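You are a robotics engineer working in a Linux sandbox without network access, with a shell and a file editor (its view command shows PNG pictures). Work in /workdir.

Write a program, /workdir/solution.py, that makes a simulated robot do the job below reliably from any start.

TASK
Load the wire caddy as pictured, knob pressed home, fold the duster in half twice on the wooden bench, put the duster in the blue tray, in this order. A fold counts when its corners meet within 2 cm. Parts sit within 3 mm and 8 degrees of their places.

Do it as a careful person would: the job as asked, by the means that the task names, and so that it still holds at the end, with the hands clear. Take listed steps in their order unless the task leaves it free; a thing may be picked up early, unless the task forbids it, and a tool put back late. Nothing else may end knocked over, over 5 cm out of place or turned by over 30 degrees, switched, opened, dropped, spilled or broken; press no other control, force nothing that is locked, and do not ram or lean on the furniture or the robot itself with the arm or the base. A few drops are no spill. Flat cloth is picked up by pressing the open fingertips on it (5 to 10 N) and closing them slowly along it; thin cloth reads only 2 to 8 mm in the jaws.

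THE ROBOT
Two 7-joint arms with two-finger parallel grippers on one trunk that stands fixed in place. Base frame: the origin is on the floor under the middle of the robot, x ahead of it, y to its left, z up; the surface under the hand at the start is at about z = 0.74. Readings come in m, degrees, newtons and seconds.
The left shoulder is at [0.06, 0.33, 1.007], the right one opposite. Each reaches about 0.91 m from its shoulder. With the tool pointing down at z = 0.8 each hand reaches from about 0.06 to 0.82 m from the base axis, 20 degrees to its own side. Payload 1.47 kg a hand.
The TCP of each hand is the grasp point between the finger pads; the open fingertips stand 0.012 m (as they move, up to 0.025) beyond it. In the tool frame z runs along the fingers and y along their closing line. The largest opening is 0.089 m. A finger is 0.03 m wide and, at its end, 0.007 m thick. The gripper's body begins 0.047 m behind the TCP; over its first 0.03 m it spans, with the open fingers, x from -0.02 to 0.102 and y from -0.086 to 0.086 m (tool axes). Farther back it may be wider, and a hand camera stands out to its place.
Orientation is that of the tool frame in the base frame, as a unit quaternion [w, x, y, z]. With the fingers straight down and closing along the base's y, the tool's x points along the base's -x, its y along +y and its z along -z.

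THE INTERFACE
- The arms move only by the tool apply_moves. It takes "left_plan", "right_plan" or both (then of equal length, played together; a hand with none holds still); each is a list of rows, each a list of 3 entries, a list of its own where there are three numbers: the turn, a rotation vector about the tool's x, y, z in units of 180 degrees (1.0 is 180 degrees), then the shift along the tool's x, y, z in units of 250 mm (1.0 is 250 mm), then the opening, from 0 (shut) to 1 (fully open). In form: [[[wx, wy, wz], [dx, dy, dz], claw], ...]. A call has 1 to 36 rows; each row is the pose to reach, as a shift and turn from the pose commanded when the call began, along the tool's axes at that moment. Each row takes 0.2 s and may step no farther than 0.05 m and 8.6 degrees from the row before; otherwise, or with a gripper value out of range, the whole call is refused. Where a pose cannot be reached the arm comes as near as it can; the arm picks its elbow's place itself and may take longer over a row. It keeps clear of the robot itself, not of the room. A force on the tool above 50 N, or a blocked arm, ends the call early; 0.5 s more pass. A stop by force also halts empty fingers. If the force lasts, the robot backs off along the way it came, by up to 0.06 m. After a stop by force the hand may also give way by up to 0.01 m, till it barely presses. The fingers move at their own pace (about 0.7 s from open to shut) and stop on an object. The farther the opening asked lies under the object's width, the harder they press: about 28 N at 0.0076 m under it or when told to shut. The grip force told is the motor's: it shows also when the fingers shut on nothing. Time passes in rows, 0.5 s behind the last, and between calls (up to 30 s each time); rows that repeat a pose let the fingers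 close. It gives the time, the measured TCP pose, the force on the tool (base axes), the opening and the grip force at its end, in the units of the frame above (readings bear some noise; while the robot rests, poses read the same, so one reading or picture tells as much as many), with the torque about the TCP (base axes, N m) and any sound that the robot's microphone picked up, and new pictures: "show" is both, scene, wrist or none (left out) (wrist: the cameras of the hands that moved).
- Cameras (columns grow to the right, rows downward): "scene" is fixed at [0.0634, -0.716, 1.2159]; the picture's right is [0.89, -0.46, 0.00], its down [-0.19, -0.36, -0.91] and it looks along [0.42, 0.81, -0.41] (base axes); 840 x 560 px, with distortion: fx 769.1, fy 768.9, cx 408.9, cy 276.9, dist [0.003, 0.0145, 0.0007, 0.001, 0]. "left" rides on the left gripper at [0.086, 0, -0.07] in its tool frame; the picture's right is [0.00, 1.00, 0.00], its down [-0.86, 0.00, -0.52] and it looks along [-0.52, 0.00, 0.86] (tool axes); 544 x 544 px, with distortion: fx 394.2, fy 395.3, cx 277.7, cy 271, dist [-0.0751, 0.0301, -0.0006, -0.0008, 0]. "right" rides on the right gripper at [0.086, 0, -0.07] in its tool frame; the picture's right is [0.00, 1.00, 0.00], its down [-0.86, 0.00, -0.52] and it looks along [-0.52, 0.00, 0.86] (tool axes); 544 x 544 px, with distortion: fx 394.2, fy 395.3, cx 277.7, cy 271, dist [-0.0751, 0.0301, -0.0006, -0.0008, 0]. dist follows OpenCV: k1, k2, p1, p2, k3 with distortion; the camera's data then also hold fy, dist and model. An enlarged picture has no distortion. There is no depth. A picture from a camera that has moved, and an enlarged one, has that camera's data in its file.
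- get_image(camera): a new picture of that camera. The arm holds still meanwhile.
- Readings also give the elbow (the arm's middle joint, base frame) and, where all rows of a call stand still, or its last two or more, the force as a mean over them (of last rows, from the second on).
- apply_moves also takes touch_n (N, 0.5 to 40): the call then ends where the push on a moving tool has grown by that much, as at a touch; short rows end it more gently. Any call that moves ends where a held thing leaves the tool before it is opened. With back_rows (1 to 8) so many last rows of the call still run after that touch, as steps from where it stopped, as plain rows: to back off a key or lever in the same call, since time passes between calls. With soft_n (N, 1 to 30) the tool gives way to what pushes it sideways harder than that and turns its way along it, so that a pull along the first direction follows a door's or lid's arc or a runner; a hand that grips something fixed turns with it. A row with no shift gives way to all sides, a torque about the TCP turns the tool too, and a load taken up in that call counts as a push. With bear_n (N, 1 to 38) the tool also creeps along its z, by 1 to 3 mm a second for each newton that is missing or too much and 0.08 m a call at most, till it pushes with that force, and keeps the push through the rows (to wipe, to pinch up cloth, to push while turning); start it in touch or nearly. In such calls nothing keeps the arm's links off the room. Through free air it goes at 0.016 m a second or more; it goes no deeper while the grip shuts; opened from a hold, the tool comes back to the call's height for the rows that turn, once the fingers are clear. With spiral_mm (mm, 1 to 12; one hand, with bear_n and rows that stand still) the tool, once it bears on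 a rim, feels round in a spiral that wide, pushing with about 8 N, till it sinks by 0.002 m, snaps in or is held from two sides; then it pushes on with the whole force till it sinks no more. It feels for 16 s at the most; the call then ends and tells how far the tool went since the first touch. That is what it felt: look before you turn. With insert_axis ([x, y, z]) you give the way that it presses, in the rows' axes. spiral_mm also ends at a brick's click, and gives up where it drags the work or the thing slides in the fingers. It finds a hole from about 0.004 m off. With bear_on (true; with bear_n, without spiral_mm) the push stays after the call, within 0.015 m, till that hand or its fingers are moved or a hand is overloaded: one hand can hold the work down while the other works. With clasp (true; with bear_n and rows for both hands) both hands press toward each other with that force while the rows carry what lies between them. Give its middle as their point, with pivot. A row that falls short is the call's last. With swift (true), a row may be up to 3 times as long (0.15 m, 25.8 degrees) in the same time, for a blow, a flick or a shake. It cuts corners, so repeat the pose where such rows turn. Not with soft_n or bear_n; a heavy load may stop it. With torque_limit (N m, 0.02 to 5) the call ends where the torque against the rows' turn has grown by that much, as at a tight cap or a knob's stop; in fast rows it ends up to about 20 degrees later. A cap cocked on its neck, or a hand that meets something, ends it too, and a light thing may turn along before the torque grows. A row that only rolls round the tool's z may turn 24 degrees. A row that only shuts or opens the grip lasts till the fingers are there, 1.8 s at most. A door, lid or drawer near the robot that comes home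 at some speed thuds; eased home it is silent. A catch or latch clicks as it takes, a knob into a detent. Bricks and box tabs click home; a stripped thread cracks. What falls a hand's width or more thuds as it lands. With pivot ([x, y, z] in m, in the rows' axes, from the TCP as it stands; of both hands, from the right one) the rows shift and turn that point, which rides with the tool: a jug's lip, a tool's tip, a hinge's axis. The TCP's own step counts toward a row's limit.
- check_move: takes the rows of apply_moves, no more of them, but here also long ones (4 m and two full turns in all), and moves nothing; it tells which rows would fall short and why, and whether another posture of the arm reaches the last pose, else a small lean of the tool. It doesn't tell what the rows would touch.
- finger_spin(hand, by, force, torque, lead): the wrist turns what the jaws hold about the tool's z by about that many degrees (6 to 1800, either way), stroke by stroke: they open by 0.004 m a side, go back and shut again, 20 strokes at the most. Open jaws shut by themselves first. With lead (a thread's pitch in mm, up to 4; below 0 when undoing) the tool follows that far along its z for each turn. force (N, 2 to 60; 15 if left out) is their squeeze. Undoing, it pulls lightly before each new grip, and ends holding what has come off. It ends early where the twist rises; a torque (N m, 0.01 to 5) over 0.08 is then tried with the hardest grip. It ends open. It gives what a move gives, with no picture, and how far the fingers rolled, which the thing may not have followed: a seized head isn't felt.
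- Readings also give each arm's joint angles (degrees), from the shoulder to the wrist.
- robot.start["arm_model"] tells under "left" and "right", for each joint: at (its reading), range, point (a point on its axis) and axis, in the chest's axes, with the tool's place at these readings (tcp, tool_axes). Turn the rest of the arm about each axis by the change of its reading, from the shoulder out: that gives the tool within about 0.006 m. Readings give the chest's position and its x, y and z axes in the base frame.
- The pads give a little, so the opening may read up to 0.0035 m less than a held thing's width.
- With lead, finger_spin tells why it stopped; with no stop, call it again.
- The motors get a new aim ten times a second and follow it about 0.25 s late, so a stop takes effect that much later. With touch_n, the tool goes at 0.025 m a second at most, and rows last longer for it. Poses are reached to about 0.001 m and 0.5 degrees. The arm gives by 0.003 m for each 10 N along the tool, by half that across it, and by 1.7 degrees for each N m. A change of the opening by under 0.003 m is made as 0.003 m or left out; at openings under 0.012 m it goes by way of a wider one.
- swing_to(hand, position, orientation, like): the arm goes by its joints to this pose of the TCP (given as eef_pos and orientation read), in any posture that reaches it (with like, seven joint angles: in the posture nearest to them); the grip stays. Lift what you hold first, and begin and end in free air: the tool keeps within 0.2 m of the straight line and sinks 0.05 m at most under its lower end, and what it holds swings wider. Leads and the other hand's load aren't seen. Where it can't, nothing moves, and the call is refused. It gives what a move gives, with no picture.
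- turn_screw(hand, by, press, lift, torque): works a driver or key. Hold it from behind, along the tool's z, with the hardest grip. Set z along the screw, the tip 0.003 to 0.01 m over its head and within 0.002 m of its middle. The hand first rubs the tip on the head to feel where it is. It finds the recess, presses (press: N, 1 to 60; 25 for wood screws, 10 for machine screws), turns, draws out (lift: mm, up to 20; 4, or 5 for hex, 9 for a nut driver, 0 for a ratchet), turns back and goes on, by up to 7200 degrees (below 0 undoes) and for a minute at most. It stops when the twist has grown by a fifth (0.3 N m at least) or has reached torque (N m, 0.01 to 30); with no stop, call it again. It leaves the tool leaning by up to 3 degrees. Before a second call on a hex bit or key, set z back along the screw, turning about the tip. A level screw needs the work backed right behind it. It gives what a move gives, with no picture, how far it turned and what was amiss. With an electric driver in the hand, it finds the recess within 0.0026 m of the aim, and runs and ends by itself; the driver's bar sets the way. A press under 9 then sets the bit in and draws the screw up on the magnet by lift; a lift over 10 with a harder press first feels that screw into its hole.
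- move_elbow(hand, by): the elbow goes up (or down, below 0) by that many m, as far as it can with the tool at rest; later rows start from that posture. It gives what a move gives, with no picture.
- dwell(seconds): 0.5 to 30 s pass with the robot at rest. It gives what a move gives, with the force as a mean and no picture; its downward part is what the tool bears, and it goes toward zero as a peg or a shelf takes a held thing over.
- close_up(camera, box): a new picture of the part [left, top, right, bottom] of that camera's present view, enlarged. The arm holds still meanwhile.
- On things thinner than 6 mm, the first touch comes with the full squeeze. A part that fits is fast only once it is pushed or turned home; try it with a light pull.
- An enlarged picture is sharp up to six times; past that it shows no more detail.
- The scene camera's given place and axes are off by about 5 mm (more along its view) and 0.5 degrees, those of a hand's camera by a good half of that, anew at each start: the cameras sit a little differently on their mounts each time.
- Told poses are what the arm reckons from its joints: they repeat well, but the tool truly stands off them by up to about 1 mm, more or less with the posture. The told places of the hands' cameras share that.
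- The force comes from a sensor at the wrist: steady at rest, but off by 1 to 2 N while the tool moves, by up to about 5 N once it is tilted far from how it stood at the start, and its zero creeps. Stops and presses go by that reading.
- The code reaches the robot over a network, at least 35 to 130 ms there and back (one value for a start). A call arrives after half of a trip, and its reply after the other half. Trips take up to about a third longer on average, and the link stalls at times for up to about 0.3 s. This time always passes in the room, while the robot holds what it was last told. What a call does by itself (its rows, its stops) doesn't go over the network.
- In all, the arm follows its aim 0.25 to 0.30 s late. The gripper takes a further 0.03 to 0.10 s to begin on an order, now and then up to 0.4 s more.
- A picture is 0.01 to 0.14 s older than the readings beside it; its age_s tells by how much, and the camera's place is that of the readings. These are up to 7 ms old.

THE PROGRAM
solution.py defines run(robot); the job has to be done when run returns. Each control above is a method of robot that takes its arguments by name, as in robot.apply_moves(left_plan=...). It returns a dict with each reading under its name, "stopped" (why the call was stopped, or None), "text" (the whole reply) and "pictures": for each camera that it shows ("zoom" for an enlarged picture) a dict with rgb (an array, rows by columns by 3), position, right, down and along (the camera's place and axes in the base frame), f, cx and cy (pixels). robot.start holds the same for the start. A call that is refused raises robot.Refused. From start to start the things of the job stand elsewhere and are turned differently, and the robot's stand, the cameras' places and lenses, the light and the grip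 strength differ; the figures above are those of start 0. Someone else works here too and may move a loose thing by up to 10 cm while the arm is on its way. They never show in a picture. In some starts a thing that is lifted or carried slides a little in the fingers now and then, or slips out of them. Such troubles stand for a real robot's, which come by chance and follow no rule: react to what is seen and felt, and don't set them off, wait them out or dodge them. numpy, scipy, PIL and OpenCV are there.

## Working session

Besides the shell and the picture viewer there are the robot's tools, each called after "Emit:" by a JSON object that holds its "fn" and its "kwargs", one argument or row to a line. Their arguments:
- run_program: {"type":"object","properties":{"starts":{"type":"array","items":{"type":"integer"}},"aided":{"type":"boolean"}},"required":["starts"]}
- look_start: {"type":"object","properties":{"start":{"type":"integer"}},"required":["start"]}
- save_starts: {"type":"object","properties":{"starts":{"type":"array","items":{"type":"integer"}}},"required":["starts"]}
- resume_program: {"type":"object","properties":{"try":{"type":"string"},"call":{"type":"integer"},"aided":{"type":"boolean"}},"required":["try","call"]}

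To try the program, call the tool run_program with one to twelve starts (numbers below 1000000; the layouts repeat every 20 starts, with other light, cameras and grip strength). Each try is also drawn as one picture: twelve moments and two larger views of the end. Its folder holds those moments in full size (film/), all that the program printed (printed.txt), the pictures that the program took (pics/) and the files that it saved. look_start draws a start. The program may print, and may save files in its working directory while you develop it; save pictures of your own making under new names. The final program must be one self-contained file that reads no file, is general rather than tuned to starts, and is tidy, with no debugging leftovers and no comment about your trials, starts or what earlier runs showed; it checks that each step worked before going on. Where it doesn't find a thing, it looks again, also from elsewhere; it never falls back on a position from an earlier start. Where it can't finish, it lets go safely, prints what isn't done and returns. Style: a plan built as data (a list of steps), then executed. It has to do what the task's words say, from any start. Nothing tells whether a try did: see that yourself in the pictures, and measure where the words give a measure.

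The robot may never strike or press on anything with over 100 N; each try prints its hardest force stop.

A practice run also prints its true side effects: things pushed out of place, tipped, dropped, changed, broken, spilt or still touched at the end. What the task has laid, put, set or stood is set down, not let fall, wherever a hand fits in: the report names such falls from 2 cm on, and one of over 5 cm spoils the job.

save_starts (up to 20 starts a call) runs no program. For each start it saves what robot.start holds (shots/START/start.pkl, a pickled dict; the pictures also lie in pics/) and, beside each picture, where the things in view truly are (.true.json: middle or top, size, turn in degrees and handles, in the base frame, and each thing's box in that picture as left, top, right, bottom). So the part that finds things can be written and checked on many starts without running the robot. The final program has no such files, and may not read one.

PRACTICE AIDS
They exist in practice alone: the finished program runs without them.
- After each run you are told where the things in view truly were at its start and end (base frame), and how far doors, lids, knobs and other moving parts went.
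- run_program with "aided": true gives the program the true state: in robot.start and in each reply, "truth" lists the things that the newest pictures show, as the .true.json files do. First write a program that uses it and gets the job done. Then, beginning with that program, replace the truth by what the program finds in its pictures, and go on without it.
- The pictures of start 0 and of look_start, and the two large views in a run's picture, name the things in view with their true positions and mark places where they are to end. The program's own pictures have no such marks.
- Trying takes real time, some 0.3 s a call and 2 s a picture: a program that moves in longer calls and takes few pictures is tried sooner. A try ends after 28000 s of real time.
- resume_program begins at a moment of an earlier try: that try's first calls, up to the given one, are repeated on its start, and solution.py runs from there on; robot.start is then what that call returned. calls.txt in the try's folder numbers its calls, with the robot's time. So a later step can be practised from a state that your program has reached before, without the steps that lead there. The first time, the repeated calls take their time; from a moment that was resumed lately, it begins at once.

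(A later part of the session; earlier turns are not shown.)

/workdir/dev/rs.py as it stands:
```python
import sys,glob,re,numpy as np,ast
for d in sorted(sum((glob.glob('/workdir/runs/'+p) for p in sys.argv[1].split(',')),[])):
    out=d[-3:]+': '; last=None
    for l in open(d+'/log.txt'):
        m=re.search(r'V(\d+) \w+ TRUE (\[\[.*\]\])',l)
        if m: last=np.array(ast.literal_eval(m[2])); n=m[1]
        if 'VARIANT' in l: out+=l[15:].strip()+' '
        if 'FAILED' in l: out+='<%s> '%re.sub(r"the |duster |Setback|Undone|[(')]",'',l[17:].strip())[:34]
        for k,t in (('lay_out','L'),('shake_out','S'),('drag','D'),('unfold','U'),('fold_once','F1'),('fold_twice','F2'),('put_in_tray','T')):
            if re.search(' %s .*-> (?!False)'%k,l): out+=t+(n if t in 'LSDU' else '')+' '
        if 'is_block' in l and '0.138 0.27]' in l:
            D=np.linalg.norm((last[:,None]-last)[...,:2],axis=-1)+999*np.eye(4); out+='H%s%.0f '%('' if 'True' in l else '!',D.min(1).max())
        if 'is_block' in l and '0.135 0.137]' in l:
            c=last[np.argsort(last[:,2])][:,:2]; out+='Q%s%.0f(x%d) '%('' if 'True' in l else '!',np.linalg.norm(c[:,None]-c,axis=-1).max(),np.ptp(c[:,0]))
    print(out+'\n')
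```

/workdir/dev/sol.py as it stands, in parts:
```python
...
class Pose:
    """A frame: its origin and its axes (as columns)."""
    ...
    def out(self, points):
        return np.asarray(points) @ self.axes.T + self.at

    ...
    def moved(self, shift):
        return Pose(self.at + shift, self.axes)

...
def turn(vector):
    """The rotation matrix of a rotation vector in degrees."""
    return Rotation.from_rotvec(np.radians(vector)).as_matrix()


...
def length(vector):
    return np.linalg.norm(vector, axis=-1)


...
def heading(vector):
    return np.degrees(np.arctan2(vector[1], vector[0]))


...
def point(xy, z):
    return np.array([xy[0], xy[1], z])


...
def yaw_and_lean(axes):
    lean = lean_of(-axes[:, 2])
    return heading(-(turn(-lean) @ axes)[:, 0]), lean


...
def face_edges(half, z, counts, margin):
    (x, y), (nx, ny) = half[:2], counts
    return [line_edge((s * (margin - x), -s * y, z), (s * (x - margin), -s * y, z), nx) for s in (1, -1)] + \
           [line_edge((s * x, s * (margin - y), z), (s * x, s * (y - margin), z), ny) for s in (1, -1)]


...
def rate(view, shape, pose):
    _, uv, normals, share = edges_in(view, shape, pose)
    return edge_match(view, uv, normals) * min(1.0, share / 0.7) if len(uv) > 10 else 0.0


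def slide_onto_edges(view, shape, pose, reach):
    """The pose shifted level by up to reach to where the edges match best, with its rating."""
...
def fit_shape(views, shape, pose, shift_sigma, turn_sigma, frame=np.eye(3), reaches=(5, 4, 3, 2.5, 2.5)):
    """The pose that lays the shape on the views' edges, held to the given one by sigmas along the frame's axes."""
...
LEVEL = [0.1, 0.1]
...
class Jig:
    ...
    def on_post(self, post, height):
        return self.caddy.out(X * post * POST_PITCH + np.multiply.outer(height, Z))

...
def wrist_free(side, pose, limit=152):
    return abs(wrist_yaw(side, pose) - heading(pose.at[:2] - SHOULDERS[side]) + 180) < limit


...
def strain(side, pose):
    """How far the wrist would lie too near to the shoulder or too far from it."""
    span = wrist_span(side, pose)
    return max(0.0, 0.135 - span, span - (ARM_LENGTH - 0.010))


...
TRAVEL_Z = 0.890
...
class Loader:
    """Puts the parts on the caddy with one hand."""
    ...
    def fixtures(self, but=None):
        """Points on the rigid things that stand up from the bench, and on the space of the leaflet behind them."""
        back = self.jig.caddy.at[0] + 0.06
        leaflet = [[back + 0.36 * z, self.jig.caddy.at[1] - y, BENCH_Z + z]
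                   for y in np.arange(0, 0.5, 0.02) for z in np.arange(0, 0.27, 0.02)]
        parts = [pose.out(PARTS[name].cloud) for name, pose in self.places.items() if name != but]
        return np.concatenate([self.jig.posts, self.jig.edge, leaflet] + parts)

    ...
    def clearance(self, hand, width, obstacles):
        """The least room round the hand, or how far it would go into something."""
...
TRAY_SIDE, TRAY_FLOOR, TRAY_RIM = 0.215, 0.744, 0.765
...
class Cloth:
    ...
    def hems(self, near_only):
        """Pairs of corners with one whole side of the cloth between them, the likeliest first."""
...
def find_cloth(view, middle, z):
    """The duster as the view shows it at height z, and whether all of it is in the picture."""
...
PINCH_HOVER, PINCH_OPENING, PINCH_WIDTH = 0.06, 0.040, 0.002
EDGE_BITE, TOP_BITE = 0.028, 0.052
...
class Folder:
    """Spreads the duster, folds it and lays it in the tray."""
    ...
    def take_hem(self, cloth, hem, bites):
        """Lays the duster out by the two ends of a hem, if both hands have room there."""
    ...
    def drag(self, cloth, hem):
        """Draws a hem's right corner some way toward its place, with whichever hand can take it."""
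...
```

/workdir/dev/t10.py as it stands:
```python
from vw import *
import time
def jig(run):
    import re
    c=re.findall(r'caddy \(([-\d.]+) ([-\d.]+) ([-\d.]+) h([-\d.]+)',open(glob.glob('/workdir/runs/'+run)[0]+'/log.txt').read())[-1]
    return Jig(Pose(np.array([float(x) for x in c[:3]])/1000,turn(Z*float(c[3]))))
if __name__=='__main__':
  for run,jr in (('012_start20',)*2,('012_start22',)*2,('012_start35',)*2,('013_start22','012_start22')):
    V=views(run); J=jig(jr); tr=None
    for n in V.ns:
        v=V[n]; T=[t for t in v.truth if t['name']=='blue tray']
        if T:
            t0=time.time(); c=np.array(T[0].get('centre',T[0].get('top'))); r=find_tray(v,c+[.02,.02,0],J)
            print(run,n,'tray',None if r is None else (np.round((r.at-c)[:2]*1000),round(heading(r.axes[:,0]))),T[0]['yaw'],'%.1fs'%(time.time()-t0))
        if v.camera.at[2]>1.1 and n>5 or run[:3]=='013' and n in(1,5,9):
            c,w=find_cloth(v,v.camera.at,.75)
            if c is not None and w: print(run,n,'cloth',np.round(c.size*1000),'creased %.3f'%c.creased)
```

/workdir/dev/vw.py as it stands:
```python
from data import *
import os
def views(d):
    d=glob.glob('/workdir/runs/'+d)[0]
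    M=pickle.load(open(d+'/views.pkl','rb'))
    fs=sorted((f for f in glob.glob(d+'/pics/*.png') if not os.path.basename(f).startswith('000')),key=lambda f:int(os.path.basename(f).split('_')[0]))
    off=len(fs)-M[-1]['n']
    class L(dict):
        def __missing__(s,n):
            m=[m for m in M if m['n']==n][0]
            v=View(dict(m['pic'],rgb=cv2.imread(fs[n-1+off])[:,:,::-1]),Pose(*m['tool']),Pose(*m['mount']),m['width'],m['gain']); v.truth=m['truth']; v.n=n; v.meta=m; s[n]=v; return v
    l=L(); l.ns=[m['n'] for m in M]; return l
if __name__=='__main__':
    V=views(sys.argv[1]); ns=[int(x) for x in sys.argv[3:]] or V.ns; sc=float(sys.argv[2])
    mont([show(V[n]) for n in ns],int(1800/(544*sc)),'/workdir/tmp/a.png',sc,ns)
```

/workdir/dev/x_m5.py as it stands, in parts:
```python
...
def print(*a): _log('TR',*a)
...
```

```bash
cd /workdir/dev; sed -n '14,100p' ../runs/041_start283/log.txt | cut -c1-260
```

```text
   9.1 find orange V4 (381.3 370.5 759.7 h0.0 l0.7,-24.7) err [ 0.3 -1.5 -0.3] tilt 26 r0.82
   9.1 find white V4 (569.8 415.4 757.7 h90.0 l-0.0,0.2) err [ 0.8 -1.6 -0.3] tilt 0 r0.94
   9.1 find purple V4 <378.9 431.8 750.0 y172 l1.4,-75.5> err [-2.1 -1.2 -0. ] tilt 90 r0.47
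  15.8    mv l <646.7 393.5 871.2 y-90 l0.0,0.0> F[-0.2, 0.0, 0.0] w88.8 J-16,28,12  
  15.8 caddy (645.1 393.7 750.3 h89.9 l-0.1,-0.0) [[0.645 0.395 0.793]]
  15.8 find_jig -> None
  15.8 === STEP red reel at the red end real 40
  15.8 best_grip red reel -> <463.6 490.9 778.2 y-90 l0.0,0.0>
  18.4    mv l <463.4 491.4 832.8 y-90 l-0.2,-0.0> F[0.2, -0.2, 0.0] w88.8 J-28,5,6  
  18.4 find red V6 (463.0 491.7 764.0 h-0.0 l-0.3,0.1) err [ 0.  -0.3  1. ] tilt 0 r0.89
  18.4 best_grip red reel -> <463.0 491.7 779.2 y-90 l0.0,0.0>
  20.4    mv l <462.6 491.3 811.5 y-90 l-0.0,-0.2> F[0.1, -0.4, 0.3] w58.0 J-27,8,6  
  22.4    mv l <463.3 491.8 779.1 y-90 l-0.0,-0.2> F[0.1, -0.2, -0.1] w58.0 J-27,13,5 {'touch_n': 5} 
  24.6    fg l <463.2 491.8 779.2 y-90 l-0.0,-0.2> F[0.0, 0.1, 0.2] w43.6 J-27,13,5  
  26.4    mv l <463.4 491.2 890.0 y-90 l-0.0,-0.2> F[0.1, 0.4, -0.5] w43.6 J-27,-1,5  
  26.4 take red reel -> <-0.1 -0.0 15.2 y-90 l0.2,-0.3>
  28.4    mv l <645.8 460.5 884.1 y-90 l0.6,-0.1> F[0.0, 0.2, -0.7] w43.6 J-20,29,10  
  28.4 measure_hold red reel -> <-0.3 -0.0 15.3 y-90 l0.1,-0.5>
  31.9    mv l <644.8 460.3 859.2 y-90 l0.6,-0.1> F[-0.4, 0.0, -0.2] w43.6 J-20,31,10  
  35.6    mv l <645.8 459.5 791.3 y-90 l0.5,-0.2> F[-1.2, -0.2, 4.7] w43.6 J-19,37,8 {'touch_n': 7} 
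  35.6      OFF left <644.8 460.3 787.5 y-90 l0.6,-0.1> [-19.7 37.1 8.7 95.4 -7.7 47.8 82.5] 
  35.6 lower_onto red reel -> True
  37.4    fg l <645.7 459.4 791.3 y-90 l0.6,-0.1> F[0.2, -0.1, -0.4] w58.0 J-19,37,8  
  39.2    mv l <644.7 459.5 885.7 y-90 l0.6,-0.1> F[0.4, -0.1, -0.3] w58.0 J-19,29,8  
  39.2      OFF left <645.7 459.1 890.0 y-90 l0.6,-0.1> [-19.5 29.1 8.9 91.6 -5.6 59.6 81.1] 
  39.2 put_on red reel -> True
  40.2    mv l <646.0 459.8 890.0 y-90 l-0.1,-0.2> F[0.4, 0.1, 0.1] w88.8 J-19,29,9  
  40.2 rise_over red reel -> 0.001791
  40.2 load red reel -> None
  40.2 === STEP black reel in the middle real 81
  40.2 best_grip black reel -> <508.5 309.2 778.0 y-90 l0.0,0.0>
  42.8    mv l <507.4 309.3 833.2 y-90 l-0.1,0.4> F[0.3, 0.0, -0.2] w88.8 J-11,8,14  
  42.8 find black V9 (507.7 310.4 763.5 h0.0 l-0.4,-0.1) err [-0.3 -0.6  0.5] tilt 0 r0.79
  42.8 best_grip black reel -> <507.7 310.4 778.8 y-90 l0.0,0.0>
  44.7    mv l <506.9 310.5 811.1 y-90 l-0.2,-0.3> F[0.1, 0.1, -0.1] w58.0 J-11,10,13  
  46.7    mv l <508.8 310.9 779.2 y-90 l0.2,-0.0> F[0.1, 0.0, 0.1] w58.0 J-10,15,12 {'touch_n': 5} 
  49.1    fg l <508.9 310.9 779.3 y-90 l0.2,-0.0> F[0.2, -0.5, -0.2] w32.8 J-10,15,12  
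  49.1 !! take SETBACK the fingers did not close on the black reel
  50.9    fg l <508.9 310.8 779.3 y-90 l0.2,-0.0> F[0.0, -0.2, 0.4] w46.8 J-10,15,12  
  52.9    mv l <508.3 310.3 889.1 y-90 l0.2,-0.0> F[0.1, 0.0, -0.3] w46.8 J-10,1,13  
  52.9 !! FAILED Setback('the fingers did not close on the black reel')
  52.9 === STEP black reel in the middle real 100
  54.5    mv l <520.5 401.0 1068.6 y-90 l23.0,0.2> F[-0.8, 0.8, 0.1] w88.8 J-10,-3,12  
  54.5 find black V10 (573.6 303.6 762.6 h0.1 l-1.5,-0.5) err [ 0.6 -1.4 -0.4] tilt 0 r0.66
  54.5 find blue V10 (379.9 514.4 759.7 h3.5 l1.1,-21.9) err [ 0.9 -0.6  0.7] tilt 23 r0.77
  54.5 find yellow V10 (508.4 393.3 763.0 h0.0 l-2.9,0.3) err [ 0.4 -1.7 -0. ] tilt 0 r0.93
  54.5 find green V10 (431.2 280.3 759.9 h0.1 l-0.8,1.6) err [-0.8 -2.7 -3.1] tilt 0 r0.88
  54.5 find orange V10 (381.1 370.7 759.6 h0.0 l0.8,-24.4) err [ 0.1 -1.3 -0.4] tilt 26 r0.81
  54.5 find white V10 (569.6 415.6 757.7 h89.9 l-0.1,0.2) err [ 0.6 -1.4 -0.3] tilt 0 r0.94
  54.5 find purple V10 <382.0 432.4 749.9 y171 l-1.1,-85.2> err [ 1.  -0.6 -0.1] tilt 90 r0.50
  54.5 best_grip black reel -> <573.6 303.6 777.8 y-45 l0.0,0.0>
  61.7    mv l <574.3 304.2 833.2 y-45 l-0.0,-0.1> F[0.0, -0.3, 0.5] w88.8 J-11,19,15  
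  61.7 find black V11 (572.5 304.5 763.9 h-0.0 l-0.5,0.1) err [-0.5 -0.5  0.9] tilt 0 r0.68
  61.7 best_grip black reel -> <572.5 301.0 779.1 y90 l0.0,0.0>
  70.2    mv l <571.7 300.3 833.4 y90 l0.4,0.1> F[0.0, -0.4, -0.1] w88.8 J-35,23,41  
  70.2 find black V12 (572.7 304.2 763.7 h0.0 l0.4,-0.3) err [-0.3 -0.8  0.7] tilt 0 r0.75
  70.2 best_grip black reel -> <572.7 300.7 779.0 y90 l0.0,0.0>
  72.6    mv l <572.8 301.3 811.4 y90 l-0.2,-0.2> F[-0.1, -0.1, 0.4] w58.0 J-34,26,40  
  74.6    mv l <573.3 300.6 778.4 y90 l0.2,0.3> F[-0.2, -0.2, 0.4] w58.0 J-32,30,37 {'touch_n': 5} 
  76.8    fg l <572.8 300.9 778.6 y90 l0.1,0.4> F[-0.2, 0.0, -0.1] w42.0 J-32,30,37  
  78.6    mv l <572.5 300.8 890.4 y90 l0.1,0.4> F[0.0, -0.2, -0.6] w42.0 J-39,18,46  
  78.6 take black reel -> <-3.3 -0.0 14.9 y90 l0.7,-0.4>
  84.1    mv l <645.4 396.5 884.4 y-90 l0.3,-0.8> F[-0.2, -0.1, -0.4] w42.0 J-16,27,11  
  84.1 measure_hold black reel -> <-3.6 -0.0 15.0 y90 l0.3,-0.5>
  88.2    mv l <644.9 397.0 867.9 y-90 l0.7,-0.4> F[0.0, -0.2, -0.2] w42.0 J-15,28,11  
  92.4    mv l <645.4 396.8 794.3 y-90 l0.6,-0.4> F[-0.2, -0.2, 0.0] w42.0 J-16,35,11 {'touch_n': 7} stopped in row 17 (left hand): the force on the tool changed by as much as was asked; the 
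 107.2    fg l <641.3 405.4 794.0 y-90 l0.2,-1.0> F[-1.9, -1.8, 8.6] w42.0 J-16,34,10 {'bear_n': 9, 'spiral_mm': 4} 
 107.2 time_s: 107.2 | left_eef_pos: [0.6413, 0.4054, 0.794] | left_orientation: [0.005, 0.708, 0.706, 0.007] | left_ft_force: [-1.9, -1.8, 8.6] | left_mean force: [0.02, -0.9, 7.53] | left_torque: [0.04, 0.2, -0.09] | left_gripper_width: 0.042 | left_grip_for
 108.3    mv l <640.8 405.3 794.0 y-90 l0.3,-1.0> F[0.2, -1.3, 0.2] w42.0 J-16,34,10 {'touch_n': 7} stopped in row 2 (left hand): the force on the tool changed by as much as was asked; the c
 110.8    mv l <639.4 407.4 876.9 y-90 l0.3,-1.0> F[-0.1, -0.1, -0.4] w42.0 J-16,26,10  
 110.8 lower_onto black reel -> False
 110.8 measure_hold black reel -> <-3.9 0.0 18.3 y90 l0.6,-0.7>
 115.2    mv l <644.7 397.0 871.7 y-90 l0.6,-0.7> F[-0.1, 0.0, -0.3] w42.0 J-15,27,10  
 116.4    mv l <644.7 396.9 867.1 y-90 l0.6,-0.7> F[-0.1, -0.2, 0.1] w42.0 J-15,28,10 {'touch_n': 7} stopped in row 3 (left hand): the force on the tool changed by as much as was asked; the c
 133.6    fg l <645.8 397.9 866.8 y-91 l0.6,-0.7> F[0.2, -1.9, 8.0] w42.0 J-14,28,9 {'bear_n': 9, 'spiral_mm': 4} 
 133.6 time_s: 133.6 | left_eef_pos: [0.6458, 0.3979, 0.8668] | left_orientation: [0.001, 0.712, 0.702, 0.008] | left_ft_force: [0.2, -1.9, 8.0] | left_mean force: [-0.46, -0.27, 7.54] | left_torque: [-0.02, 0.04, -0.01] | left_gripper_width: 0.042 | left_grip
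 134.8    mv l <644.8 398.7 866.9 y-90 l0.6,-1.1> F[0.3, -0.3, 0.3] w42.0 J-14,27,8 {'touch_n': 7} stopped in row 3 (left hand): the force on the tool changed by as much as was asked; the c
 143.5    fg l <642.9 403.5 793.9 y-91 l-0.0,-0.6> F[-0.1, -0.2, 1.0] w42.0 J-13,34,7 {'bear_n': 9, 'spiral_mm': 4} stopped in row 2 (left hand): it sank and bears again, or is held from two sides; the comm
 143.5 time_s: 143.5 | left_eef_pos: [0.6429, 0.4035, 0.7939] | left_orientation: [0.004, 0.711, 0.703, 0.004] | left_ft_force: [-0.1, -0.2, 1.0] | left_mean force: [-0.54, -0.33, 3.62] | left_torque: [0.02, 0.03, -0.01] | left_gripper_width: 0.042 | left_grip
 144.3    mv l <643.1 403.6 793.9 y-90 l-0.0,-0.6> F[-3.0, -0.3, 5.9] w42.0 J-13,34,7 {'touch_n': 7} 
 144.3      OFF left <642.9 403.5 790.6 y-91 l-0.0,-0.6> [-13.6 34.4 7.4 99.4 -5.7 46 85.9] 
 146.7    mv l <643.3 403.2 876.8 y-90 l-0.1,-0.6> F[0.0, -0.1, -0.6] w42.0 J-13,27,7  
 146.7      OFF left <643.1 403.6 880.6 y-90 l-0.0,-0.6> [-13.6 27.2 7.6 95.9 -4 56.6 84.8] 
 146.7 lower_onto black reel -> False
 146.7 measure_hold black reel -> <-3.9 -0.0 18.3 y90 l0.6,-0.5>
 150.5    mv l <645.4 397.9 872.0 y-90 l0.7,-0.6> F[0.0, -0.1, -0.3] w42.0 J-12,27,7  
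 151.7    mv l <645.9 397.6 866.8 y-90 l0.6,-0.5> F[0.0, 0.0, 0.9] w42.0 J-12,28,7 {'touch_n': 7} stopped in row 3 (left hand): the force on the tool changed by as much as was asked; the c
```

```bash
cd /workdir/dev; for s in 280 281 284 285 286 287 288 289 290 291; do echo "## $s"; grep '!! FAILED\|spiral_mm\|END\|lower_onto.*False\|set_down' ../runs/041_start$s/log.txt | cut -c1-150; done; python3 rs.py '041_*' 2>&1 | grep -v '^$'; python3 qs.py '041_*' 2>&1 | cut -c1-330
```

```text
## 280
 365.8 === END real 990
## 281
  91.7 set_down blue reel -> None
 204.4 !! FAILED Setback('the top bar slipped out of the fingers')
 257.4 set_down knob -> None
 279.4 set_down knob -> None
 303.9 set_down knob -> None
 527.8 === END real 1464
## 284
 214.9 set_down knob -> None
 414.8 === END real 1096
## 285
  86.4 !! FAILED Setback('the blue reel slipped out of the fingers')
 134.0 !! FAILED Setback('the yellow reel slipped out of the fingers')
 480.3 === END real 1308
## 286
 237.6    fg l <544.2 446.2 857.4 y-90 l-0.5,-0.5> F[0.2, -0.2, 1.5] w19.0 J-10,13,-3 {'bear_n': 9, 'spiral_mm': 4} stopped in row 2 (left hand): it s
 415.5 === END real 1153
## 287
  33.0 !! FAILED Setback('the red reel slipped out of the fingers')
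 246.2 set_down knob -> None
 464.1 !! FAILED Setback('the duster does not lie flat')
 668.5 !! FAILED Setback('the duster does not lie flat')
 898.8 !! FAILED Undone('the second fold is not even')
 898.8 !! FAILED Undone('the duster does not lie flat')
1097.7 !! FAILED Setback('the duster does not lie flat')
1210.9 === END real 3877
## 288
  31.3 !! FAILED Setback('the red reel slipped out of the fingers')
 252.2 set_down knob -> None
 449.7 === END real 1253
## 289
  80.8 !! FAILED Setback('the blue reel slipped out of the fingers')
 181.3 set_down orange reel -> None
 459.2 === END real 1328
## 290
  27.8 !! FAILED Setback('the fingers did not close on the red reel')
 109.4 set_down blue reel -> None
 450.3 === END real 1255
## 291
  58.8 !! FAILED Setback('the black reel slipped out of the fingers')
 103.5 !! FAILED Setback('the left hand was stopped on its way (stopped in row 1 (left hand): the held thing left the tool; the commanded pose is now 
 213.1 set_down orange reel -> None
 454.2 === END real 1167
280: L34 F1 H14 Q11(x5) F2 Q11(x5) T Q11(x2) 
281: <top bar slipped out of fingers> L41 L44 F1 H11 Q11(x5) F2 Q11(x5) T Q13(x2) 
282: <blue reel slipped out of fingers> <yellow reel has not gone down to i> <yellow reel is not on its post> <yellow reel is not on its post> <yellow reel is not on its post> <yellow reel is not on its post> <yellow reel is not on its post> 
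283: <fingers did not close on black ree> <black reel is not on its post> <black reel is not on its post> <black reel is not on its post> <black reel is not on its post> <black reel is not on its post> 
284: L36 F1 H12 Q11(x5) F2 Q11(x5) T Q13(x5) 
285: <blue reel slipped out of fingers> <yellow reel slipped out of fingers> L39 L42 F1 H14 Q11(x8) F2 Q11(x8) T Q12(x6) 
286: L35 F1 H9 Q11(x7) F2 Q11(x7) T Q12(x4) 
287: <red reel slipped out of fingers> S36 S38 D40 S42 S44 L47 <does not lie flat> S49 S51 S53 L56 L59 L62 <does not lie flat> L65 S67 S69 D71 L74 F1 H9 Q!16(x8) <second fold is not even> <does not lie flat> S87 L90 D92 L95 L98 L101 <does not lie flat> F1 H11 Q21(x15) F2 Q21(x15) T Q21(x16) 
288: <red reel slipped out of fingers> L40 F1 H15 Q12(x10) F2 Q12(x10) T Q13(x7) 
289: <blue reel slipped out of fingers> L37 L40 F1 H9 Q12(x7) F2 Q12(x7) T Q15(x5) 
290: <fingers did not close on red reel> D36 L39 F1 H8 Q13(x5) F2 Q13(x5) T Q14(x4) 
291: <black reel slipped out of fingers> <left hand was stopped on its way s> L41 F1 H9 Q14(x6) F2 Q14(x6) T Q14(x4) 
280 SW H15 w9.7 Q[-1 -4  6] x5 s133/139 =11 | Q[-1 -4  6] x5 s133/139 =11 | w13.2 SW Q[-6 -6  5] x2 s129/135 =11 | 
281 FAIL(Setback('the top bar slipped out of the fin) H12 w10.0 Q[ 3  0 11] x5 s134/137 =11 | Q[ 3  0 11] x5 s133/138 =11 | w13.7 Q[-3 -2 10] x2 s130/134 =13 | 
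282 FAIL(Setback('the blue reel slipped out of the f) FAIL(Setback('the yellow reel has not gone down ) FAIL(Setback('the yellow reel is not on its post) FAIL(Setback('the yellow reel is not on its post) FAIL(Setback('the yellow reel is not on its post) FAIL(Setback('the yellow reel is not on its post) FAIL(Setback('the yellow r
283 FAIL(Setback('the fingers did not close on the b) FAIL(Setback('the black reel is not on its post') FAIL(Setback('the black reel is not on its post') FAIL(Setback('the black reel is not on its post') FAIL(Setback('the black reel is not on its post') FAIL(Setback('the black reel is not on its post') 
284 SW SW H13 w10.9 Q[ 2 -1 10] x5 s132/137 =11 | Q[ 2 -1 10] x5 s132/137 =11 | w13.6 Q[-2 -2 11] x5 s129/133 =13 | 
285 FAIL(Setback('the blue reel slipped out of the f) FAIL(Setback('the yellow reel slipped out of the) SW SW H16 w7.6 SW Q[ 1 -4  6] x8 s134/138 =11 | Q[ 1 -4  6] x8 s134/138 =11 | w14.0 Q[-5 -7  5] x5 s130/136 =12 | 
286 SW SW H11 w7.5 SW Q[ 3 -2  9] x7 s132/137 =11 | Q[ 3 -2  9] x7 s132/137 =11 | w13.6 SW Q[ 0 -1 11] x5 s129/135 =12 | 
287 FAIL(Setback('the red reel slipped out of the fi) SW FAIL(Setback('the duster does not lie flat')) FAIL(Setback('the duster does not lie flat')) SW SW SW H12 w7.7 SW Q![ 1 -6  9] x8 s135/144 =16 | FAIL(Undone('the second fold is not even')) FAIL(Undone('the duster does not lie flat')) FAIL(Setback('the duster does not lie fl
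288 FAIL(Setback('the red reel slipped out of the fi) SW SW H18 w7.3 SW Q[-2 -6  4] x10 s134/140 =12 | Q[-2 -6  4] x10 s134/141 =12 | w13.2 SW Q[-7 -9  3] x5 s130/137 =13 | 
289 FAIL(Setback('the blue reel slipped out of the f) SW H11 w10.1 Q[ 2  1 11] x7 s132/136 =12 | Q[ 2  1 11] x7 s132/136 =12 | w13.2 Q[-4 -2 10] x6 s130/135 =15 | 
290 FAIL(Setback('the fingers did not close on the r) SW H11 w10.0 SW Q[ 3 -1 12] x5 s134/137 =13 | Q[ 3 -1 12] x5 s134/138 =13 | w12.8 Q[ 1 -4 10] x5 s130/136 =14 | 
291 FAIL(Setback('the black reel slipped out of the ) FAIL(Setback('the left hand was stopped on its w) SW SW H10 w9.2 SW Q[ 5 -1 13] x6 s132/138 =14 | Q[ 5 -1 13] x6 s133/138 =14 | w11.5 Q[ 7 -3 11] x4 s129/134 =14 | 
```

```bash
cd /workdir/dev; cat mv.py; grep -n 'STEP duster spread' ../runs/041_start287/log.txt | head -1; awk '/STEP duster spread/{f=1} f' ../runs/041_start287/log.txt | grep -v '   mv \|   fg \|corner_grip' | head -60 | cut -c1-220
```

```text
from t10 import *
import sys
ims=[];labs=[]
for a in sys.argv[1:]:
    r,n=a.split(':'); r=r.replace('/','_start'); v=views(r)[int(n)]
    im=np.uint8(np.clip(v.rgb[...,::-1],0,255)).copy()
    for p in [t for t in v.truth if t['name']=='duster'][0]['own_corners']: cv2.circle(im,tuple(np.int32(v.project(np.array(p))).tolist()),4,(0,0,255),-1)
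    ims.append(im); labs.append(a)
mont(ims,4,'/workdir/tmp/a.png',0.8,labs)
242: 287.9 === STEP duster spread flat real 627
 287.9 === STEP duster spread flat real 627
 293.1   V34 right TRUE [[550, 165, 743], [592, 83, 743], [704, 68, 743], [631, 297, 752]] 0.44 0.801
 293.1 find_tray [0.5501, -0.1953] -> (547.1 -213.3 744.0 h-4.0 l0.0,0.0)
 299.6   V35 left TRUE [[550, 165, 743], [592, 83, 743], [704, 68, 743], [631, 297, 752]] 0.44 0.801
 299.6 see -> Cloth (620.6 165.6 0.0 h21.6 l0.0,0.0) size [189. 243.] sides [105. 138. 224. 156.] area 0.0317 cr 0.102
 299.6 is_block Cloth (620.6 165.6 0.0 h21.6 l0.0,0.0) size [189. 243.] sides [105. 138. 224. 156.] area 0.0317 cr 0.102 [0.269 0.269] -> False
 299.6 drag -> False
 303.0   V36 left TRUE [[550, 165, 743], [592, 83, 743], [704, 68, 743], [631, 297, 752]] 0.44 0.801
 303.0 shows_in V36 -> True
 306.2 come_down -> None
 309.0 pinch -> None
 313.5      OFF left <552.1 -76.1 1142.7 y-180 l-45.0,-0.0> [-27.7 33.5 76.3 86.5 2.5 54.4 36.3] 
 319.1      OFF left <552.1 254.8 777.5 y-180 l-20.0,-0.0> [-51.9 38.2 55.2 123.6 -18.1 34.5 12.1] 
 324.6      OFF left <550.1 268.9 900.0 y-180 l-20.1,0.1> [-67.8 26.6 72.6 120.1 -6.8 50.5 7.1] 
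 324.6 trail left -> None
 324.6 shake_out -> None
 332.1    SWING l <496.8 107.0 1095.3 y-180 l-0.1,-21.0> F[0.5, -0.1, 0.1] w88.6 J47,-12,-14  
 332.1   V37 left TRUE [[461, 127, 762], [595, 194, 752], [637, 103, 751], [499, 23, 743]] 0.41 0.787
 332.1 see -> Cloth (550.5 149.1 0.0 h18.6 l0.0,0.0) size [201. 226.] sides [158.  82. 176. 183.] area 0.0306 cr 0.114
 332.1 is_block Cloth (550.5 149.1 0.0 h18.6 l0.0,0.0) size [201. 226.] sides [158.  82. 176. 183.] area 0.0306 cr 0.114 [0.269 0.269] -> False
 335.2   V38 left TRUE [[461, 127, 762], [595, 194, 752], [637, 103, 751], [499, 23, 743]] 0.41 0.787
 335.2 shows_in V38 -> True
 338.0 come_down -> None
 345.6 pinch -> None
 349.7      OFF left <552.1 -76.1 1142.7 y-180 l-45.0,-0.0> [35.1 14.6 -9.5 84.3 46.8 66.3 12.5] 
 359.4 trail left -> None
 359.4 shake_out -> None
 362.0   V39 left TRUE [[463, 125, 743], [549, -5, 743], [655, 92, 743], [563, 295, 758]] 0.46 0.789
 362.0 see -> Cloth (546.1 141.2 0.0 h19.6 l0.0,0.0) size [171. 291.] sides [ 93. 109. 241. 216.] area 0.0336 cr 0.048
 362.0 is_block Cloth (546.1 141.2 0.0 h19.6 l0.0,0.0) size [171. 291.] sides [ 93. 109. 241. 216.] area 0.0336 cr 0.048 [0.269 0.269] -> False
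 370.6   V40 right TRUE [[463, 125, 743], [549, -5, 743], [655, 92, 743], [563, 295, 758]] 0.46 0.789
 370.6 shows_in V40 -> True
 373.6 come_down -> None
 376.8 pinch -> None
 378.7      OFF right <609.1 13.9 771.2 y-135 l2.8,2.3> [33.1 48.7 -2.8 78.7 7.1 53.6 -18.2] 
 382.7 drag -> True
 389.4   V41 left TRUE [[458, 133, 743], [541, -14, 743], [634, 18, 743], [627, 228, 743]] 0.43 0.786
 389.4 see -> Cloth (546.0 104.5 0.0 h0.3 l0.0,0.0) size [175. 251.] sides [141. 144. 237. 208.] area 0.0319 cr 0.035
 389.4 is_block Cloth (546.0 104.5 0.0 h0.3 l0.0,0.0) size [175. 251.] sides [141. 144. 237. 208.] area 0.0319 cr 0.035 [0.269 0.269] -> False
 392.6   V42 left TRUE [[458, 133, 743], [541, -14, 743], [634, 18, 743], [627, 228, 743]] 0.43 0.786
 392.6 shows_in V42 -> True
 395.4 come_down -> None
 398.2 pinch -> None
 402.5      OFF left <552.1 -76.1 1142.7 y-180 l-45.0,-0.0> [27.4 14.8 -0.1 84.1 43.9 65.1 13.9] 
 412.0 trail left -> None
 412.0 shake_out -> None
 413.8   V43 left TRUE [[561, 4, 750], [633, 257, 748], [633, 237, 743], [590, 72, 749]] 0.37 0.769
 413.8 see -> Cloth (558.0 144.1 0.0 h-14.0 l0.0,0.0) size [104. 277.] sides [ 99.  90. 271. 272.] area 0.0265 cr 0.000
 413.8 is_block Cloth (558.0 144.1 0.0 h-14.0 l0.0,0.0) size [104. 277.] sides [ 99.  90. 271. 272.] area 0.0265 cr 0.000 [0.269 0.269] -> False
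 417.0   V44 left TRUE [[561, 4, 750], [633, 257, 748], [633, 237, 743], [590, 72, 749]] 0.37 0.769
 417.0 shows_in V44 -> True
 419.8 come_down -> None
 422.6 pinch -> None
 426.8      OFF left <552.1 -76.1 1142.7 y-180 l-45.0,-0.0> [19 14.7 10 84.7 41.3 63.8 15] 
 436.3 trail left -> None
 436.3 shake_out -> None
 438.1   V45 left TRUE [[607, 296, 743], [568, 32, 743], [589, -13, 745], [664, 242, 743]] 0.57 0.772
 438.1 see -> Cloth (564.6 148.9 0.0 h-12.8 l0.0,0.0) size [159. 308.] sides [116. 119. 268. 281.] area 0.0417 cr 0.005
 438.1 is_block Cloth (564.6 148.9 0.0 h-12.8 l0.0,0.0) size [159. 308.] sides [116. 119. 268. 281.] area 0.0417 cr 0.005 [0.269 0.269] -> False
 443.1   V46 right TRUE [[607, 296, 743], [568, 32, 743], [589, -13, 745], [664, 242, 743]] 0.57 0.772
```

```bash
cd /workdir/dev; python3 mv.py 041/287:35 041/287:36 041/280:33 041/290:35; grep -n 'TRUE\|see ->\|corner_grip' ../runs/041_start287/log.txt | sed -n 1,14p | cut -c1-200; grep 'TRUE' ../runs/041_start280/log.txt | head -3; grep 'TRUE' ../runs/041_start290/log.txt | head -3
```

```text
245: 293.1   V34 right TRUE [[550, 165, 743], [592, 83, 743], [704, 68, 743], [631, 297, 752]] 0.44 0.801
249: 299.6   V35 left TRUE [[550, 165, 743], [592, 83, 743], [704, 68, 743], [631, 297, 752]] 0.44 0.801
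250: 299.6 see -> Cloth (620.6 165.6 0.0 h21.6 l0.0,0.0) size [189. 243.] sides [105. 138. 224. 156.] area 0.0317 cr 0.102
252: 299.6 corner_grip right -> None
253: 299.6 corner_grip left -> [<644.7 278.8 770.9 y-45 l-2.8,2.8> [-0.7023, -0.7119, -0.0] 0.024]
254: 299.6 corner_grip right -> None
255: 299.6 corner_grip right -> None
256: 299.6 corner_grip left -> None
257: 299.6 corner_grip left -> None
259: 299.6 corner_grip right -> None
260: 299.6 corner_grip right -> None
261: 299.6 corner_grip left -> [<644.7 278.8 770.9 y-45 l-2.8,2.8> [-0.7023, -0.7119, -0.0] 0.024]
263: 303.0   V36 left TRUE [[550, 165, 743], [592, 83, 743], [704, 68, 743], [631, 297, 752]] 0.44 0.801
281: 332.1   V37 left TRUE [[461, 127, 762], [595, 194, 752], [637, 103, 751], [499, 23, 743]] 0.41 0.787
 225.7   V31 right TRUE [[400, 165, 743], [442, 83, 743], [553, 69, 743], [481, 300, 746]] 0.44 0.801
 231.9   V32 left TRUE [[400, 165, 743], [442, 83, 743], [553, 69, 743], [481, 300, 746]] 0.44 0.801
 237.7   V33 right TRUE [[400, 165, 743], [442, 83, 743], [553, 69, 743], [481, 300, 746]] 0.44 0.801
 276.7   V34 right TRUE [[397, 146, 743], [443, 68, 743], [548, 46, 746], [481, 271, 769]] 0.46 0.804
 282.6   V35 left TRUE [[397, 146, 743], [443, 68, 743], [548, 46, 746], [481, 271, 769]] 0.46 0.804
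 291.1   V36 right TRUE [[397, 146, 743], [443, 68, 743], [548, 46, 746], [481, 271, 769]] 0.46 0.804
```

View /workdir/tmp/a.png

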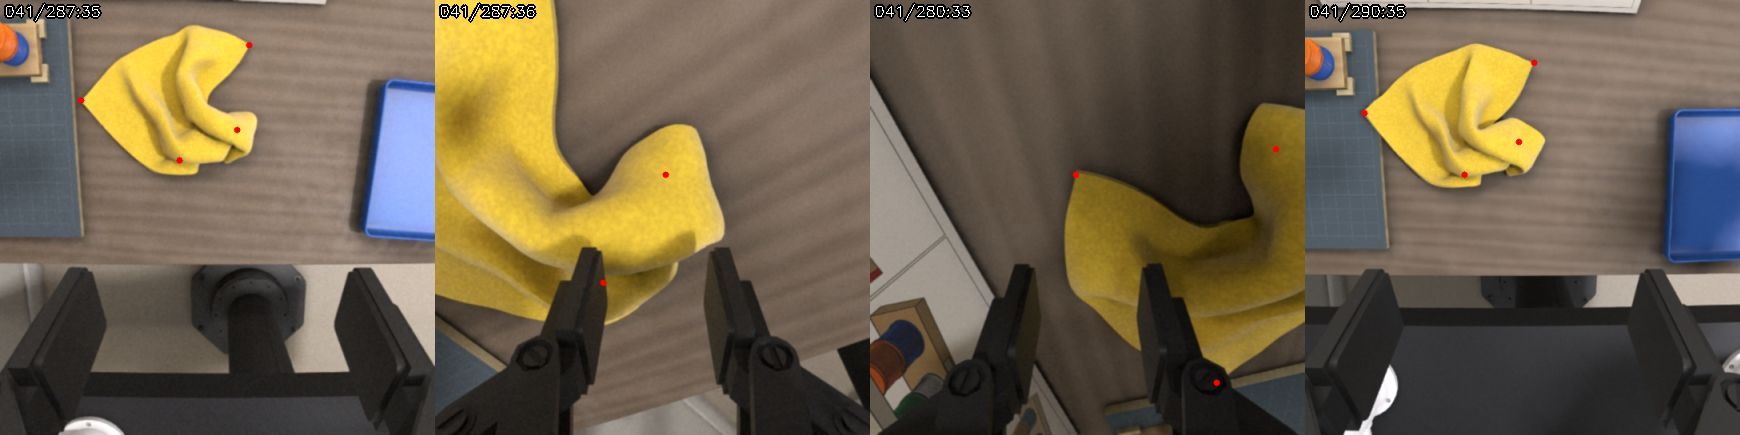

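```bash
cd /workdir/dev; cat t10.py | head -40; grep -n 'caddy (' ../runs/041_start287/log.txt; ls ../runs | grep -E 'start(7|27|47|67|87|107|127|147|167|187|207|227|247|267|287)$'
```

```text
from vw import *
import time
def jig(run):
    import re
    c=re.findall(r'caddy \(([-\d.]+) ([-\d.]+) ([-\d.]+) h([-\d.]+)',open(glob.glob('/workdir/runs/'+run)[0]+'/log.txt').read())[-1]
    return Jig(Pose(np.array([float(x) for x in c[:3]])/1000,turn(Z*float(c[3]))))
if __name__=='__main__':
  for run,jr in (('012_start20',)*2,('012_start22',)*2,('012_start35',)*2,('013_start22','012_start22')):
    V=views(run); J=jig(jr); tr=None
    for n in V.ns:
        v=V[n]; T=[t for t in v.truth if t['name']=='blue tray']
        if T:
            t0=time.time(); c=np.array(T[0].get('centre',T[0].get('top'))); r=find_tray(v,c+[.02,.02,0],J)
            print(run,n,'tray',None if r is None else (np.round((r.at-c)[:2]*1000),round(heading(r.axes[:,0]))),T[0]['yaw'],'%.1fs'%(time.time()-t0))
        if v.camera.at[2]>1.1 and n>5 or run[:3]=='013' and n in(1,5,9):
            c,w=find_cloth(v,v.camera.at,.75)
            if c is not None and w: print(run,n,'cloth',np.round(c.size*1000),'creased %.3f'%c.creased)
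18:  16.8 caddy (695.1 444.5 750.5 h89.9 l-0.1,0.1) [[0.695 0.445 0.793]]
005_start7
014_start47
016_start67
018_start67
030_start147
030_start167
036_start227
037_start247
040_start267
041_start287
```

```bash
cd /workdir/dev; cat > t16.py <<'E'
from t10 import *
import sys
run,n=sys.argv[1],int(sys.argv[2])
V=views(run); J=jig(run); v=V[n]
class R: pass
L=Loader(None); L.jig=J
F=Folder(None,L); F.tray=Pose([0.5471,-0.2133,0.744],turn(Z*-4))
c,_=find_cloth(v,[0.6,0.15],0.745)
def hr(self,side,hand,width=PINCH_OPENING):
    rim = np.concatenate(face_edges([TRAY_SIDE / 2] * 2, TRAY_RIM - TRAY_FLOOR, (40, 40), 0))[:, 0]
    obstacles = np.concatenate([self.loader.fixtures(), self.tray.out(rim)])
    a=(strain(side, hand.moved(Z * PINCH_HOVER)),wrist_free(side, hand, 165),self.loader.clearance(hand.moved(Z * 0.003), width, obstacles))
    print('   ',side,np.round(hand.at,3),np.round(yaw_and_lean(hand.axes)[0]),np.round(yaw_and_lean(hand.axes)[1]),np.round(a,4))
    return a[0]<.004 and a[1] and a[2]>0
Folder.has_room=hr
F.lay_out=lambda *a:print('LAY'); F.pinch=lambda *a:1/0
for h in c.hems(False):
    print('hem',h[0].at,h[1].at)
    print('take',F.take_hem(c,h,[EDGE_BITE]))
    try: print('drag',F.drag(c,h))
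    except ZeroDivisionError: print('DRAG')
E
python3 t16.py 041_start287 35; for r in 030_start147 030_start167 036_start227 037_start247 040_start267; do grep -m6 'corner_grip\|drag' ../runs/$r/log.txt | cut -c1-150; echo; done
```

```text
hem [0.70597638 0.06869328 0.        ] [0.63216853 0.29987975 0.        ]
    right [0.709 0.088 0.771] 78.0 [10.  2. -0.] [0.0467 1.     0.0031]
    right [0.712 0.092 0.771] 93.0 [ 9.  4. -0.] [ 0.0623  1.     -0.0064]
    right [0.715 0.097 0.771] 98.0 [ 8.  5. -0.] [ 0.071   1.     -0.0114]
    left [0.645 0.278 0.771] -45.0 [-3.  3.  0.] [0.     1.     0.0012]
take False
    right [0.708 0.09  0.771] 66.0 [10.  0. -0.] [0.0393 1.     0.0033]
    right [0.711 0.095 0.771] 66.0 [10.  0. -0.] [0.0442 1.     0.0033]
    right [0.713 0.101 0.771] 66.0 [10.  0. -0.] [0.049  1.     0.0013]
    right [0.686 0.089 0.771] 147.0 [ -1. -10.   0.] [ 1.18e-02  1.00e+00 -5.00e-04]
    right [0.681 0.092 0.771] 147.0 [ -1. -10.   0.] [0.0097 1.     0.0038]
    right [0.676 0.095 0.771] 147.0 [ -1. -10.   0.] [0.0076 1.     0.0098]
    left [0.689 0.087 0.771] 147.0 [ 3. -2.  0.] [ 0.      1.     -0.0071]
    left [0.684 0.09  0.771] 147.0 [ 3. -2.  0.] [ 0.      1.     -0.0071]
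    left [0.679 0.093 0.771] 147.0 [ 3. -2.  0.] [ 0.      1.     -0.0049]
drag False
 305.7 corner_grip right -> None
 305.7 corner_grip left -> [<643.5 279.5 770.9 y-43 l-2.9,2.7> [-0.6851, -0.7284, -0.0] 0.024]
 305.7 corner_grip right -> None
 305.7 corner_grip right -> [<672.5 95.2 770.6 y149 l-1.2,-9.8> [0.5148, 0.8573, -0.0] 0.036]
 324.4 drag -> True
 330.4 corner_grip right -> [<675.9 43.7 770.6 y71 l9.8,0.8> [-0.9439, 0.3303, 0.0] 0.024]

 264.2 corner_grip right -> None
 264.2 corner_grip left -> [<644.0 277.5 770.9 y-45 l-2.8,2.8> [-0.7019, -0.7122, -0.0] 0.024]
 264.2 corner_grip right -> None
 264.2 corner_grip right -> None
 264.2 corner_grip left -> [<709.5 92.0 770.9 y64 l1.7,3.6> [-0.9006, 0.4347, 0.0] 0.024]
 282.7 drag -> True

  28.4 corner_grip right -> None
  28.4 corner_grip left -> None
  28.4 corner_grip right -> None
  28.4 corner_grip right -> None
  28.4 corner_grip left -> None
  28.4 corner_grip left -> None

  28.0 corner_grip right -> None
  28.0 corner_grip left -> None
  28.0 corner_grip right -> None
  28.0 corner_grip right -> None
  28.0 corner_grip left -> None
  28.0 corner_grip left -> None

  28.8 corner_grip right -> None
  28.8 corner_grip left -> None
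  28.8 corner_grip right -> None
  28.8 corner_grip right -> [<672.1 95.1 770.6 y150 l-1.1,-9.8> [0.5066, 0.8622, -0.0] 0.036]
  50.0 drag -> True
  57.8 corner_grip right -> [<676.3 48.5 770.6 y70 l9.8,0.7> [-0.9404, 0.3401, 0.0] 0.024]
```

```bash
cd /workdir/dev; cat vw.py; cat > t17.py <<'E'
from t10 import *
import re,sys
for d in sorted(glob.glob('/workdir/runs/041_*')):
    run=d.split('/')[-1]; V=views(run); J=jig(run); out=[]
    for n in V.ns:
        r=V.raw[n] if hasattr(V,'raw') else None
        v=V[n]
        if length(v.tool.at-point(J.on_post(0,0),TRAVEL_Z))>0.004 or v.free[400:,:].mean()>0.93: continue
        T=[t for t in v.truth if t['name']=='wire caddy']
        if not T: continue
        v.board=None
        t0=time.time()
        seeds=[slide_onto_edges(v,caddy_shape,J.caddy*Pose([0.004,-0.005,0],turn(Z*k)),0.015) for k in (-3,0,3)]
        seed=max(seeds,key=lambda s:s[0])[1]
        c=fit_shape([v],caddy_shape,seed,[0.004,0.004,0.0003],LEVEL+[1.5])
        out.append('V%d %s h%.1f true%s r%.2f'%(n,np.round((c.at-J.caddy.at)*1000,1),heading(c.axes[:,0])-heading(J.caddy.axes[:,0]),np.round((np.array(T[0]['centre'])-J.caddy.at)[:2]*1000),rate(v,caddy_shape,c)))
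    print(run,' | '.join(out[:6]))
E
python3 t17.py
```

```text
from data import *
import os
def views(d):
    d=glob.glob('/workdir/runs/'+d)[0]
    M=pickle.load(open(d+'/views.pkl','rb'))
    fs=sorted((f for f in glob.glob(d+'/pics/*.png') if not os.path.basename(f).startswith('000')),key=lambda f:int(os.path.basename(f).split('_')[0]))
    off=len(fs)-M[-1]['n']
    class L(dict):
        def __missing__(s,n):
            m=[m for m in M if m['n']==n][0]
            v=View(dict(m['pic'],rgb=cv2.imread(fs[n-1+off])[:,:,::-1]),Pose(*m['tool']),Pose(*m['mount']),m['width'],m['gain']); v.truth=m['truth']; v.n=n; v.meta=m; s[n]=v; return v
    l=L(); l.ns=[m['n'] for m in M]; return l
if __name__=='__main__':
    V=views(sys.argv[1]); ns=[int(x) for x in sys.argv[3:]] or V.ns; sc=float(sys.argv[2])
    mont([show(V[n]) for n in ns],int(1800/(544*sc)),'/workdir/tmp/a.png',sc,ns)
041_start280 V11 [-0.3 -0.1  0.1] h0.1 true[-0. -2.] r0.77 | V20 [ 0.1 -4.7 -0.1] h0.1 true[-0. -2.] r0.58 | V26 [16.  14.9 -0.1] h0.0 true[-0. -1.] r0.48 | V29 [16.2 21.1 -0. ] h-0.3 true[-0. -1.] r0.41 | V30 [18.9 12.   0. ] h-2.6 true[ 1. -1.] r0.31
041_start281 V11 [-0.4 -0.3  0.1] h0.0 true[-1.  1.] r0.76 | V21 [-0.3 -4.8 -0.1] h0.0 true[0. 1.] r0.59 | V29 [-0.1 -4.5 -0. ] h0.1 true[0. 1.] r0.45 | V36 [-0.2 -4.3 -0.1] h0.0 true[0. 1.] r0.42 | V37 [ 0.8 -4.2 -0. ] h0.1 true[0. 1.] r0.43
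041_start282 V11 [-0.5 -0.6  0. ] h-0.1 true[-0. -1.] r0.74
041_start283 V28 [-2.   6.2  0.2] h1.1 true[-2.  7.] r0.82 | V45 [-2.   6.2  0.2] h1.1 true[-2.  7.] r0.83 | V62 [-2.   6.7  0.1] h1.0 true[-2.  7.] r0.82 | V79 [-1.6  6.3  0.1] h1.1 true[-2.  7.] r0.83 | V84 [-1.5  6.2  0.1] h1.1 true[-2.  7.] r0.78
041_start284 V11 [0.1 0.6 0.1] h0.2 true[-0. -1.] r0.76 | V21 [-0.4 -4.1 -0.1] h0.0 true[-0. -1.] r0.60 | V27 [16.4 10.6  0. ] h-1.3 true[-0.  0.] r0.37 | V31 [19.6  6.1  0. ] h-3.2 true[-0. -1.] r0.27 | V32 [19.6 11.1 -0. ] h-3.1 true[-0.  0.] r0.28
041_start285 V11 [-0.1 -0.2 -0. ] h-0.0 true[0. 0.] r0.76 | V25 [-0.3 -1.3  0. ] h0.0 true[0. 0.] r0.57 | V31 [-0.2 -4.4 -0.1] h-0.0 true[0. 0.] r0.45 | V34 [ 0.3 -4.8 -0.1] h0.1 true[0. 0.] r0.44 | V35 [16.5 18.3 -0.1] h-0.3 true[1. 0.] r0.39
041_start286 V11 [-0.2  0.3  0.1] h-0.0 true[-1. -1.] r0.74 | V20 [-0.2  0.2 -0. ] h0.0 true[ 0. -1.] r0.61 | V26 [10.2 -0.3  0.2] h0.1 true[ 0. -1.] r0.41 | V30 [15.6 -0.6  0. ] h0.0 true[-1. -1.] r0.44 | V31 [  0.7 -10.9   0. ] h0.0 true[ 0. -1.] r0.33
041_start287 V13 [-0.3 -0.4  0.1] h0.1 true[-0. -1.] r0.75 | V22 [-0.  -4.7 -0. ] h0.3 true[-0.  1.] r0.57 | V28 [-0.1 -4.8 -0. ] h0.3 true[-0.  1.] r0.44 | V32 [-0.1 -4.2  0.1] h0.3 true[-0.  1.] r0.44 | V33 [ 0.3 -4.   0. ] h0.1 true[1. 1.] r0.43
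041_start288 V15 [ 0.2 -0.   0.1] h0.0 true[-0. -1.] r0.77 | V24 [ 0.2 -4.9 -0. ] h-0.0 true[-0. -1.] r0.57 | V30 [ 0.3 -9.3 -0.1] h0.1 true[-0. -1.] r0.34 | V35 [20.   9.4  0. ] h-3.2 true[-0. -0.] r0.26 | V36 [ 1.  -4.1  0.1] h-0.0 true[-0. -0.] r0.42
041_start289 V11 [-0.1  0.2  0.1] h0.2 true[ 1. -1.] r0.76 | V22 [ 0.3 -0.5  0. ] h0.0 true[ 1. -1.] r0.64 | V29 [-0.1 -4.1  0. ] h0.0 true[1. 0.] r0.45 | V32 [-0.2 -4.1 -0.1] h0.0 true[1. 0.] r0.44 | V33 [17.6 18.3 -0.1] h-0.5 true[2. 0.] r0.37
041_start290 V13 [-0.2  0.   0.1] h-0.1 true[ 1. -1.] r0.76 | V23 [-0.5  0.1 -0.1] h-0.2 true[ 1. -1.] r0.65 | V29 [17.8 16.8 -0.1] h-2.3 true[1. 0.] r0.34 | V32 [18.6 15.8 -0.1] h-2.4 true[1. 0.] r0.32 | V33 [19.2 15.  -0.1] h-2.5 true[2. 0.] r0.30
041_start291 V13 [ 0.4 -0.3  0. ] h0.1 true[-0. -1.] r0.76 | V24 [ 0.3  1.2 -0.1] h0.1 true[-0. -1.] r0.55 | V33 [ 0.  -3.8 -0. ] h-0.0 true[-0.  1.] r0.45 | V36 [-0.  -3.8  0. ] h-0.0 true[-0.  0.] r0.44 | V37 [ 0.6 -4.  -0. ] h0.1 true[1. 0.] r0.43
```

```bash
cd /workdir/dev; python3 vw.py 041_start280 1.0 5 20 26 ; python3 - <<'E'
import cv2
a=cv2.imread('/workdir/tmp/a.png'); cv2.imwrite('/workdir/tmp/b.png',a)
E
python3 vw.py 041_start282 1.0 4 25 23
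```

```text
(no output)
```

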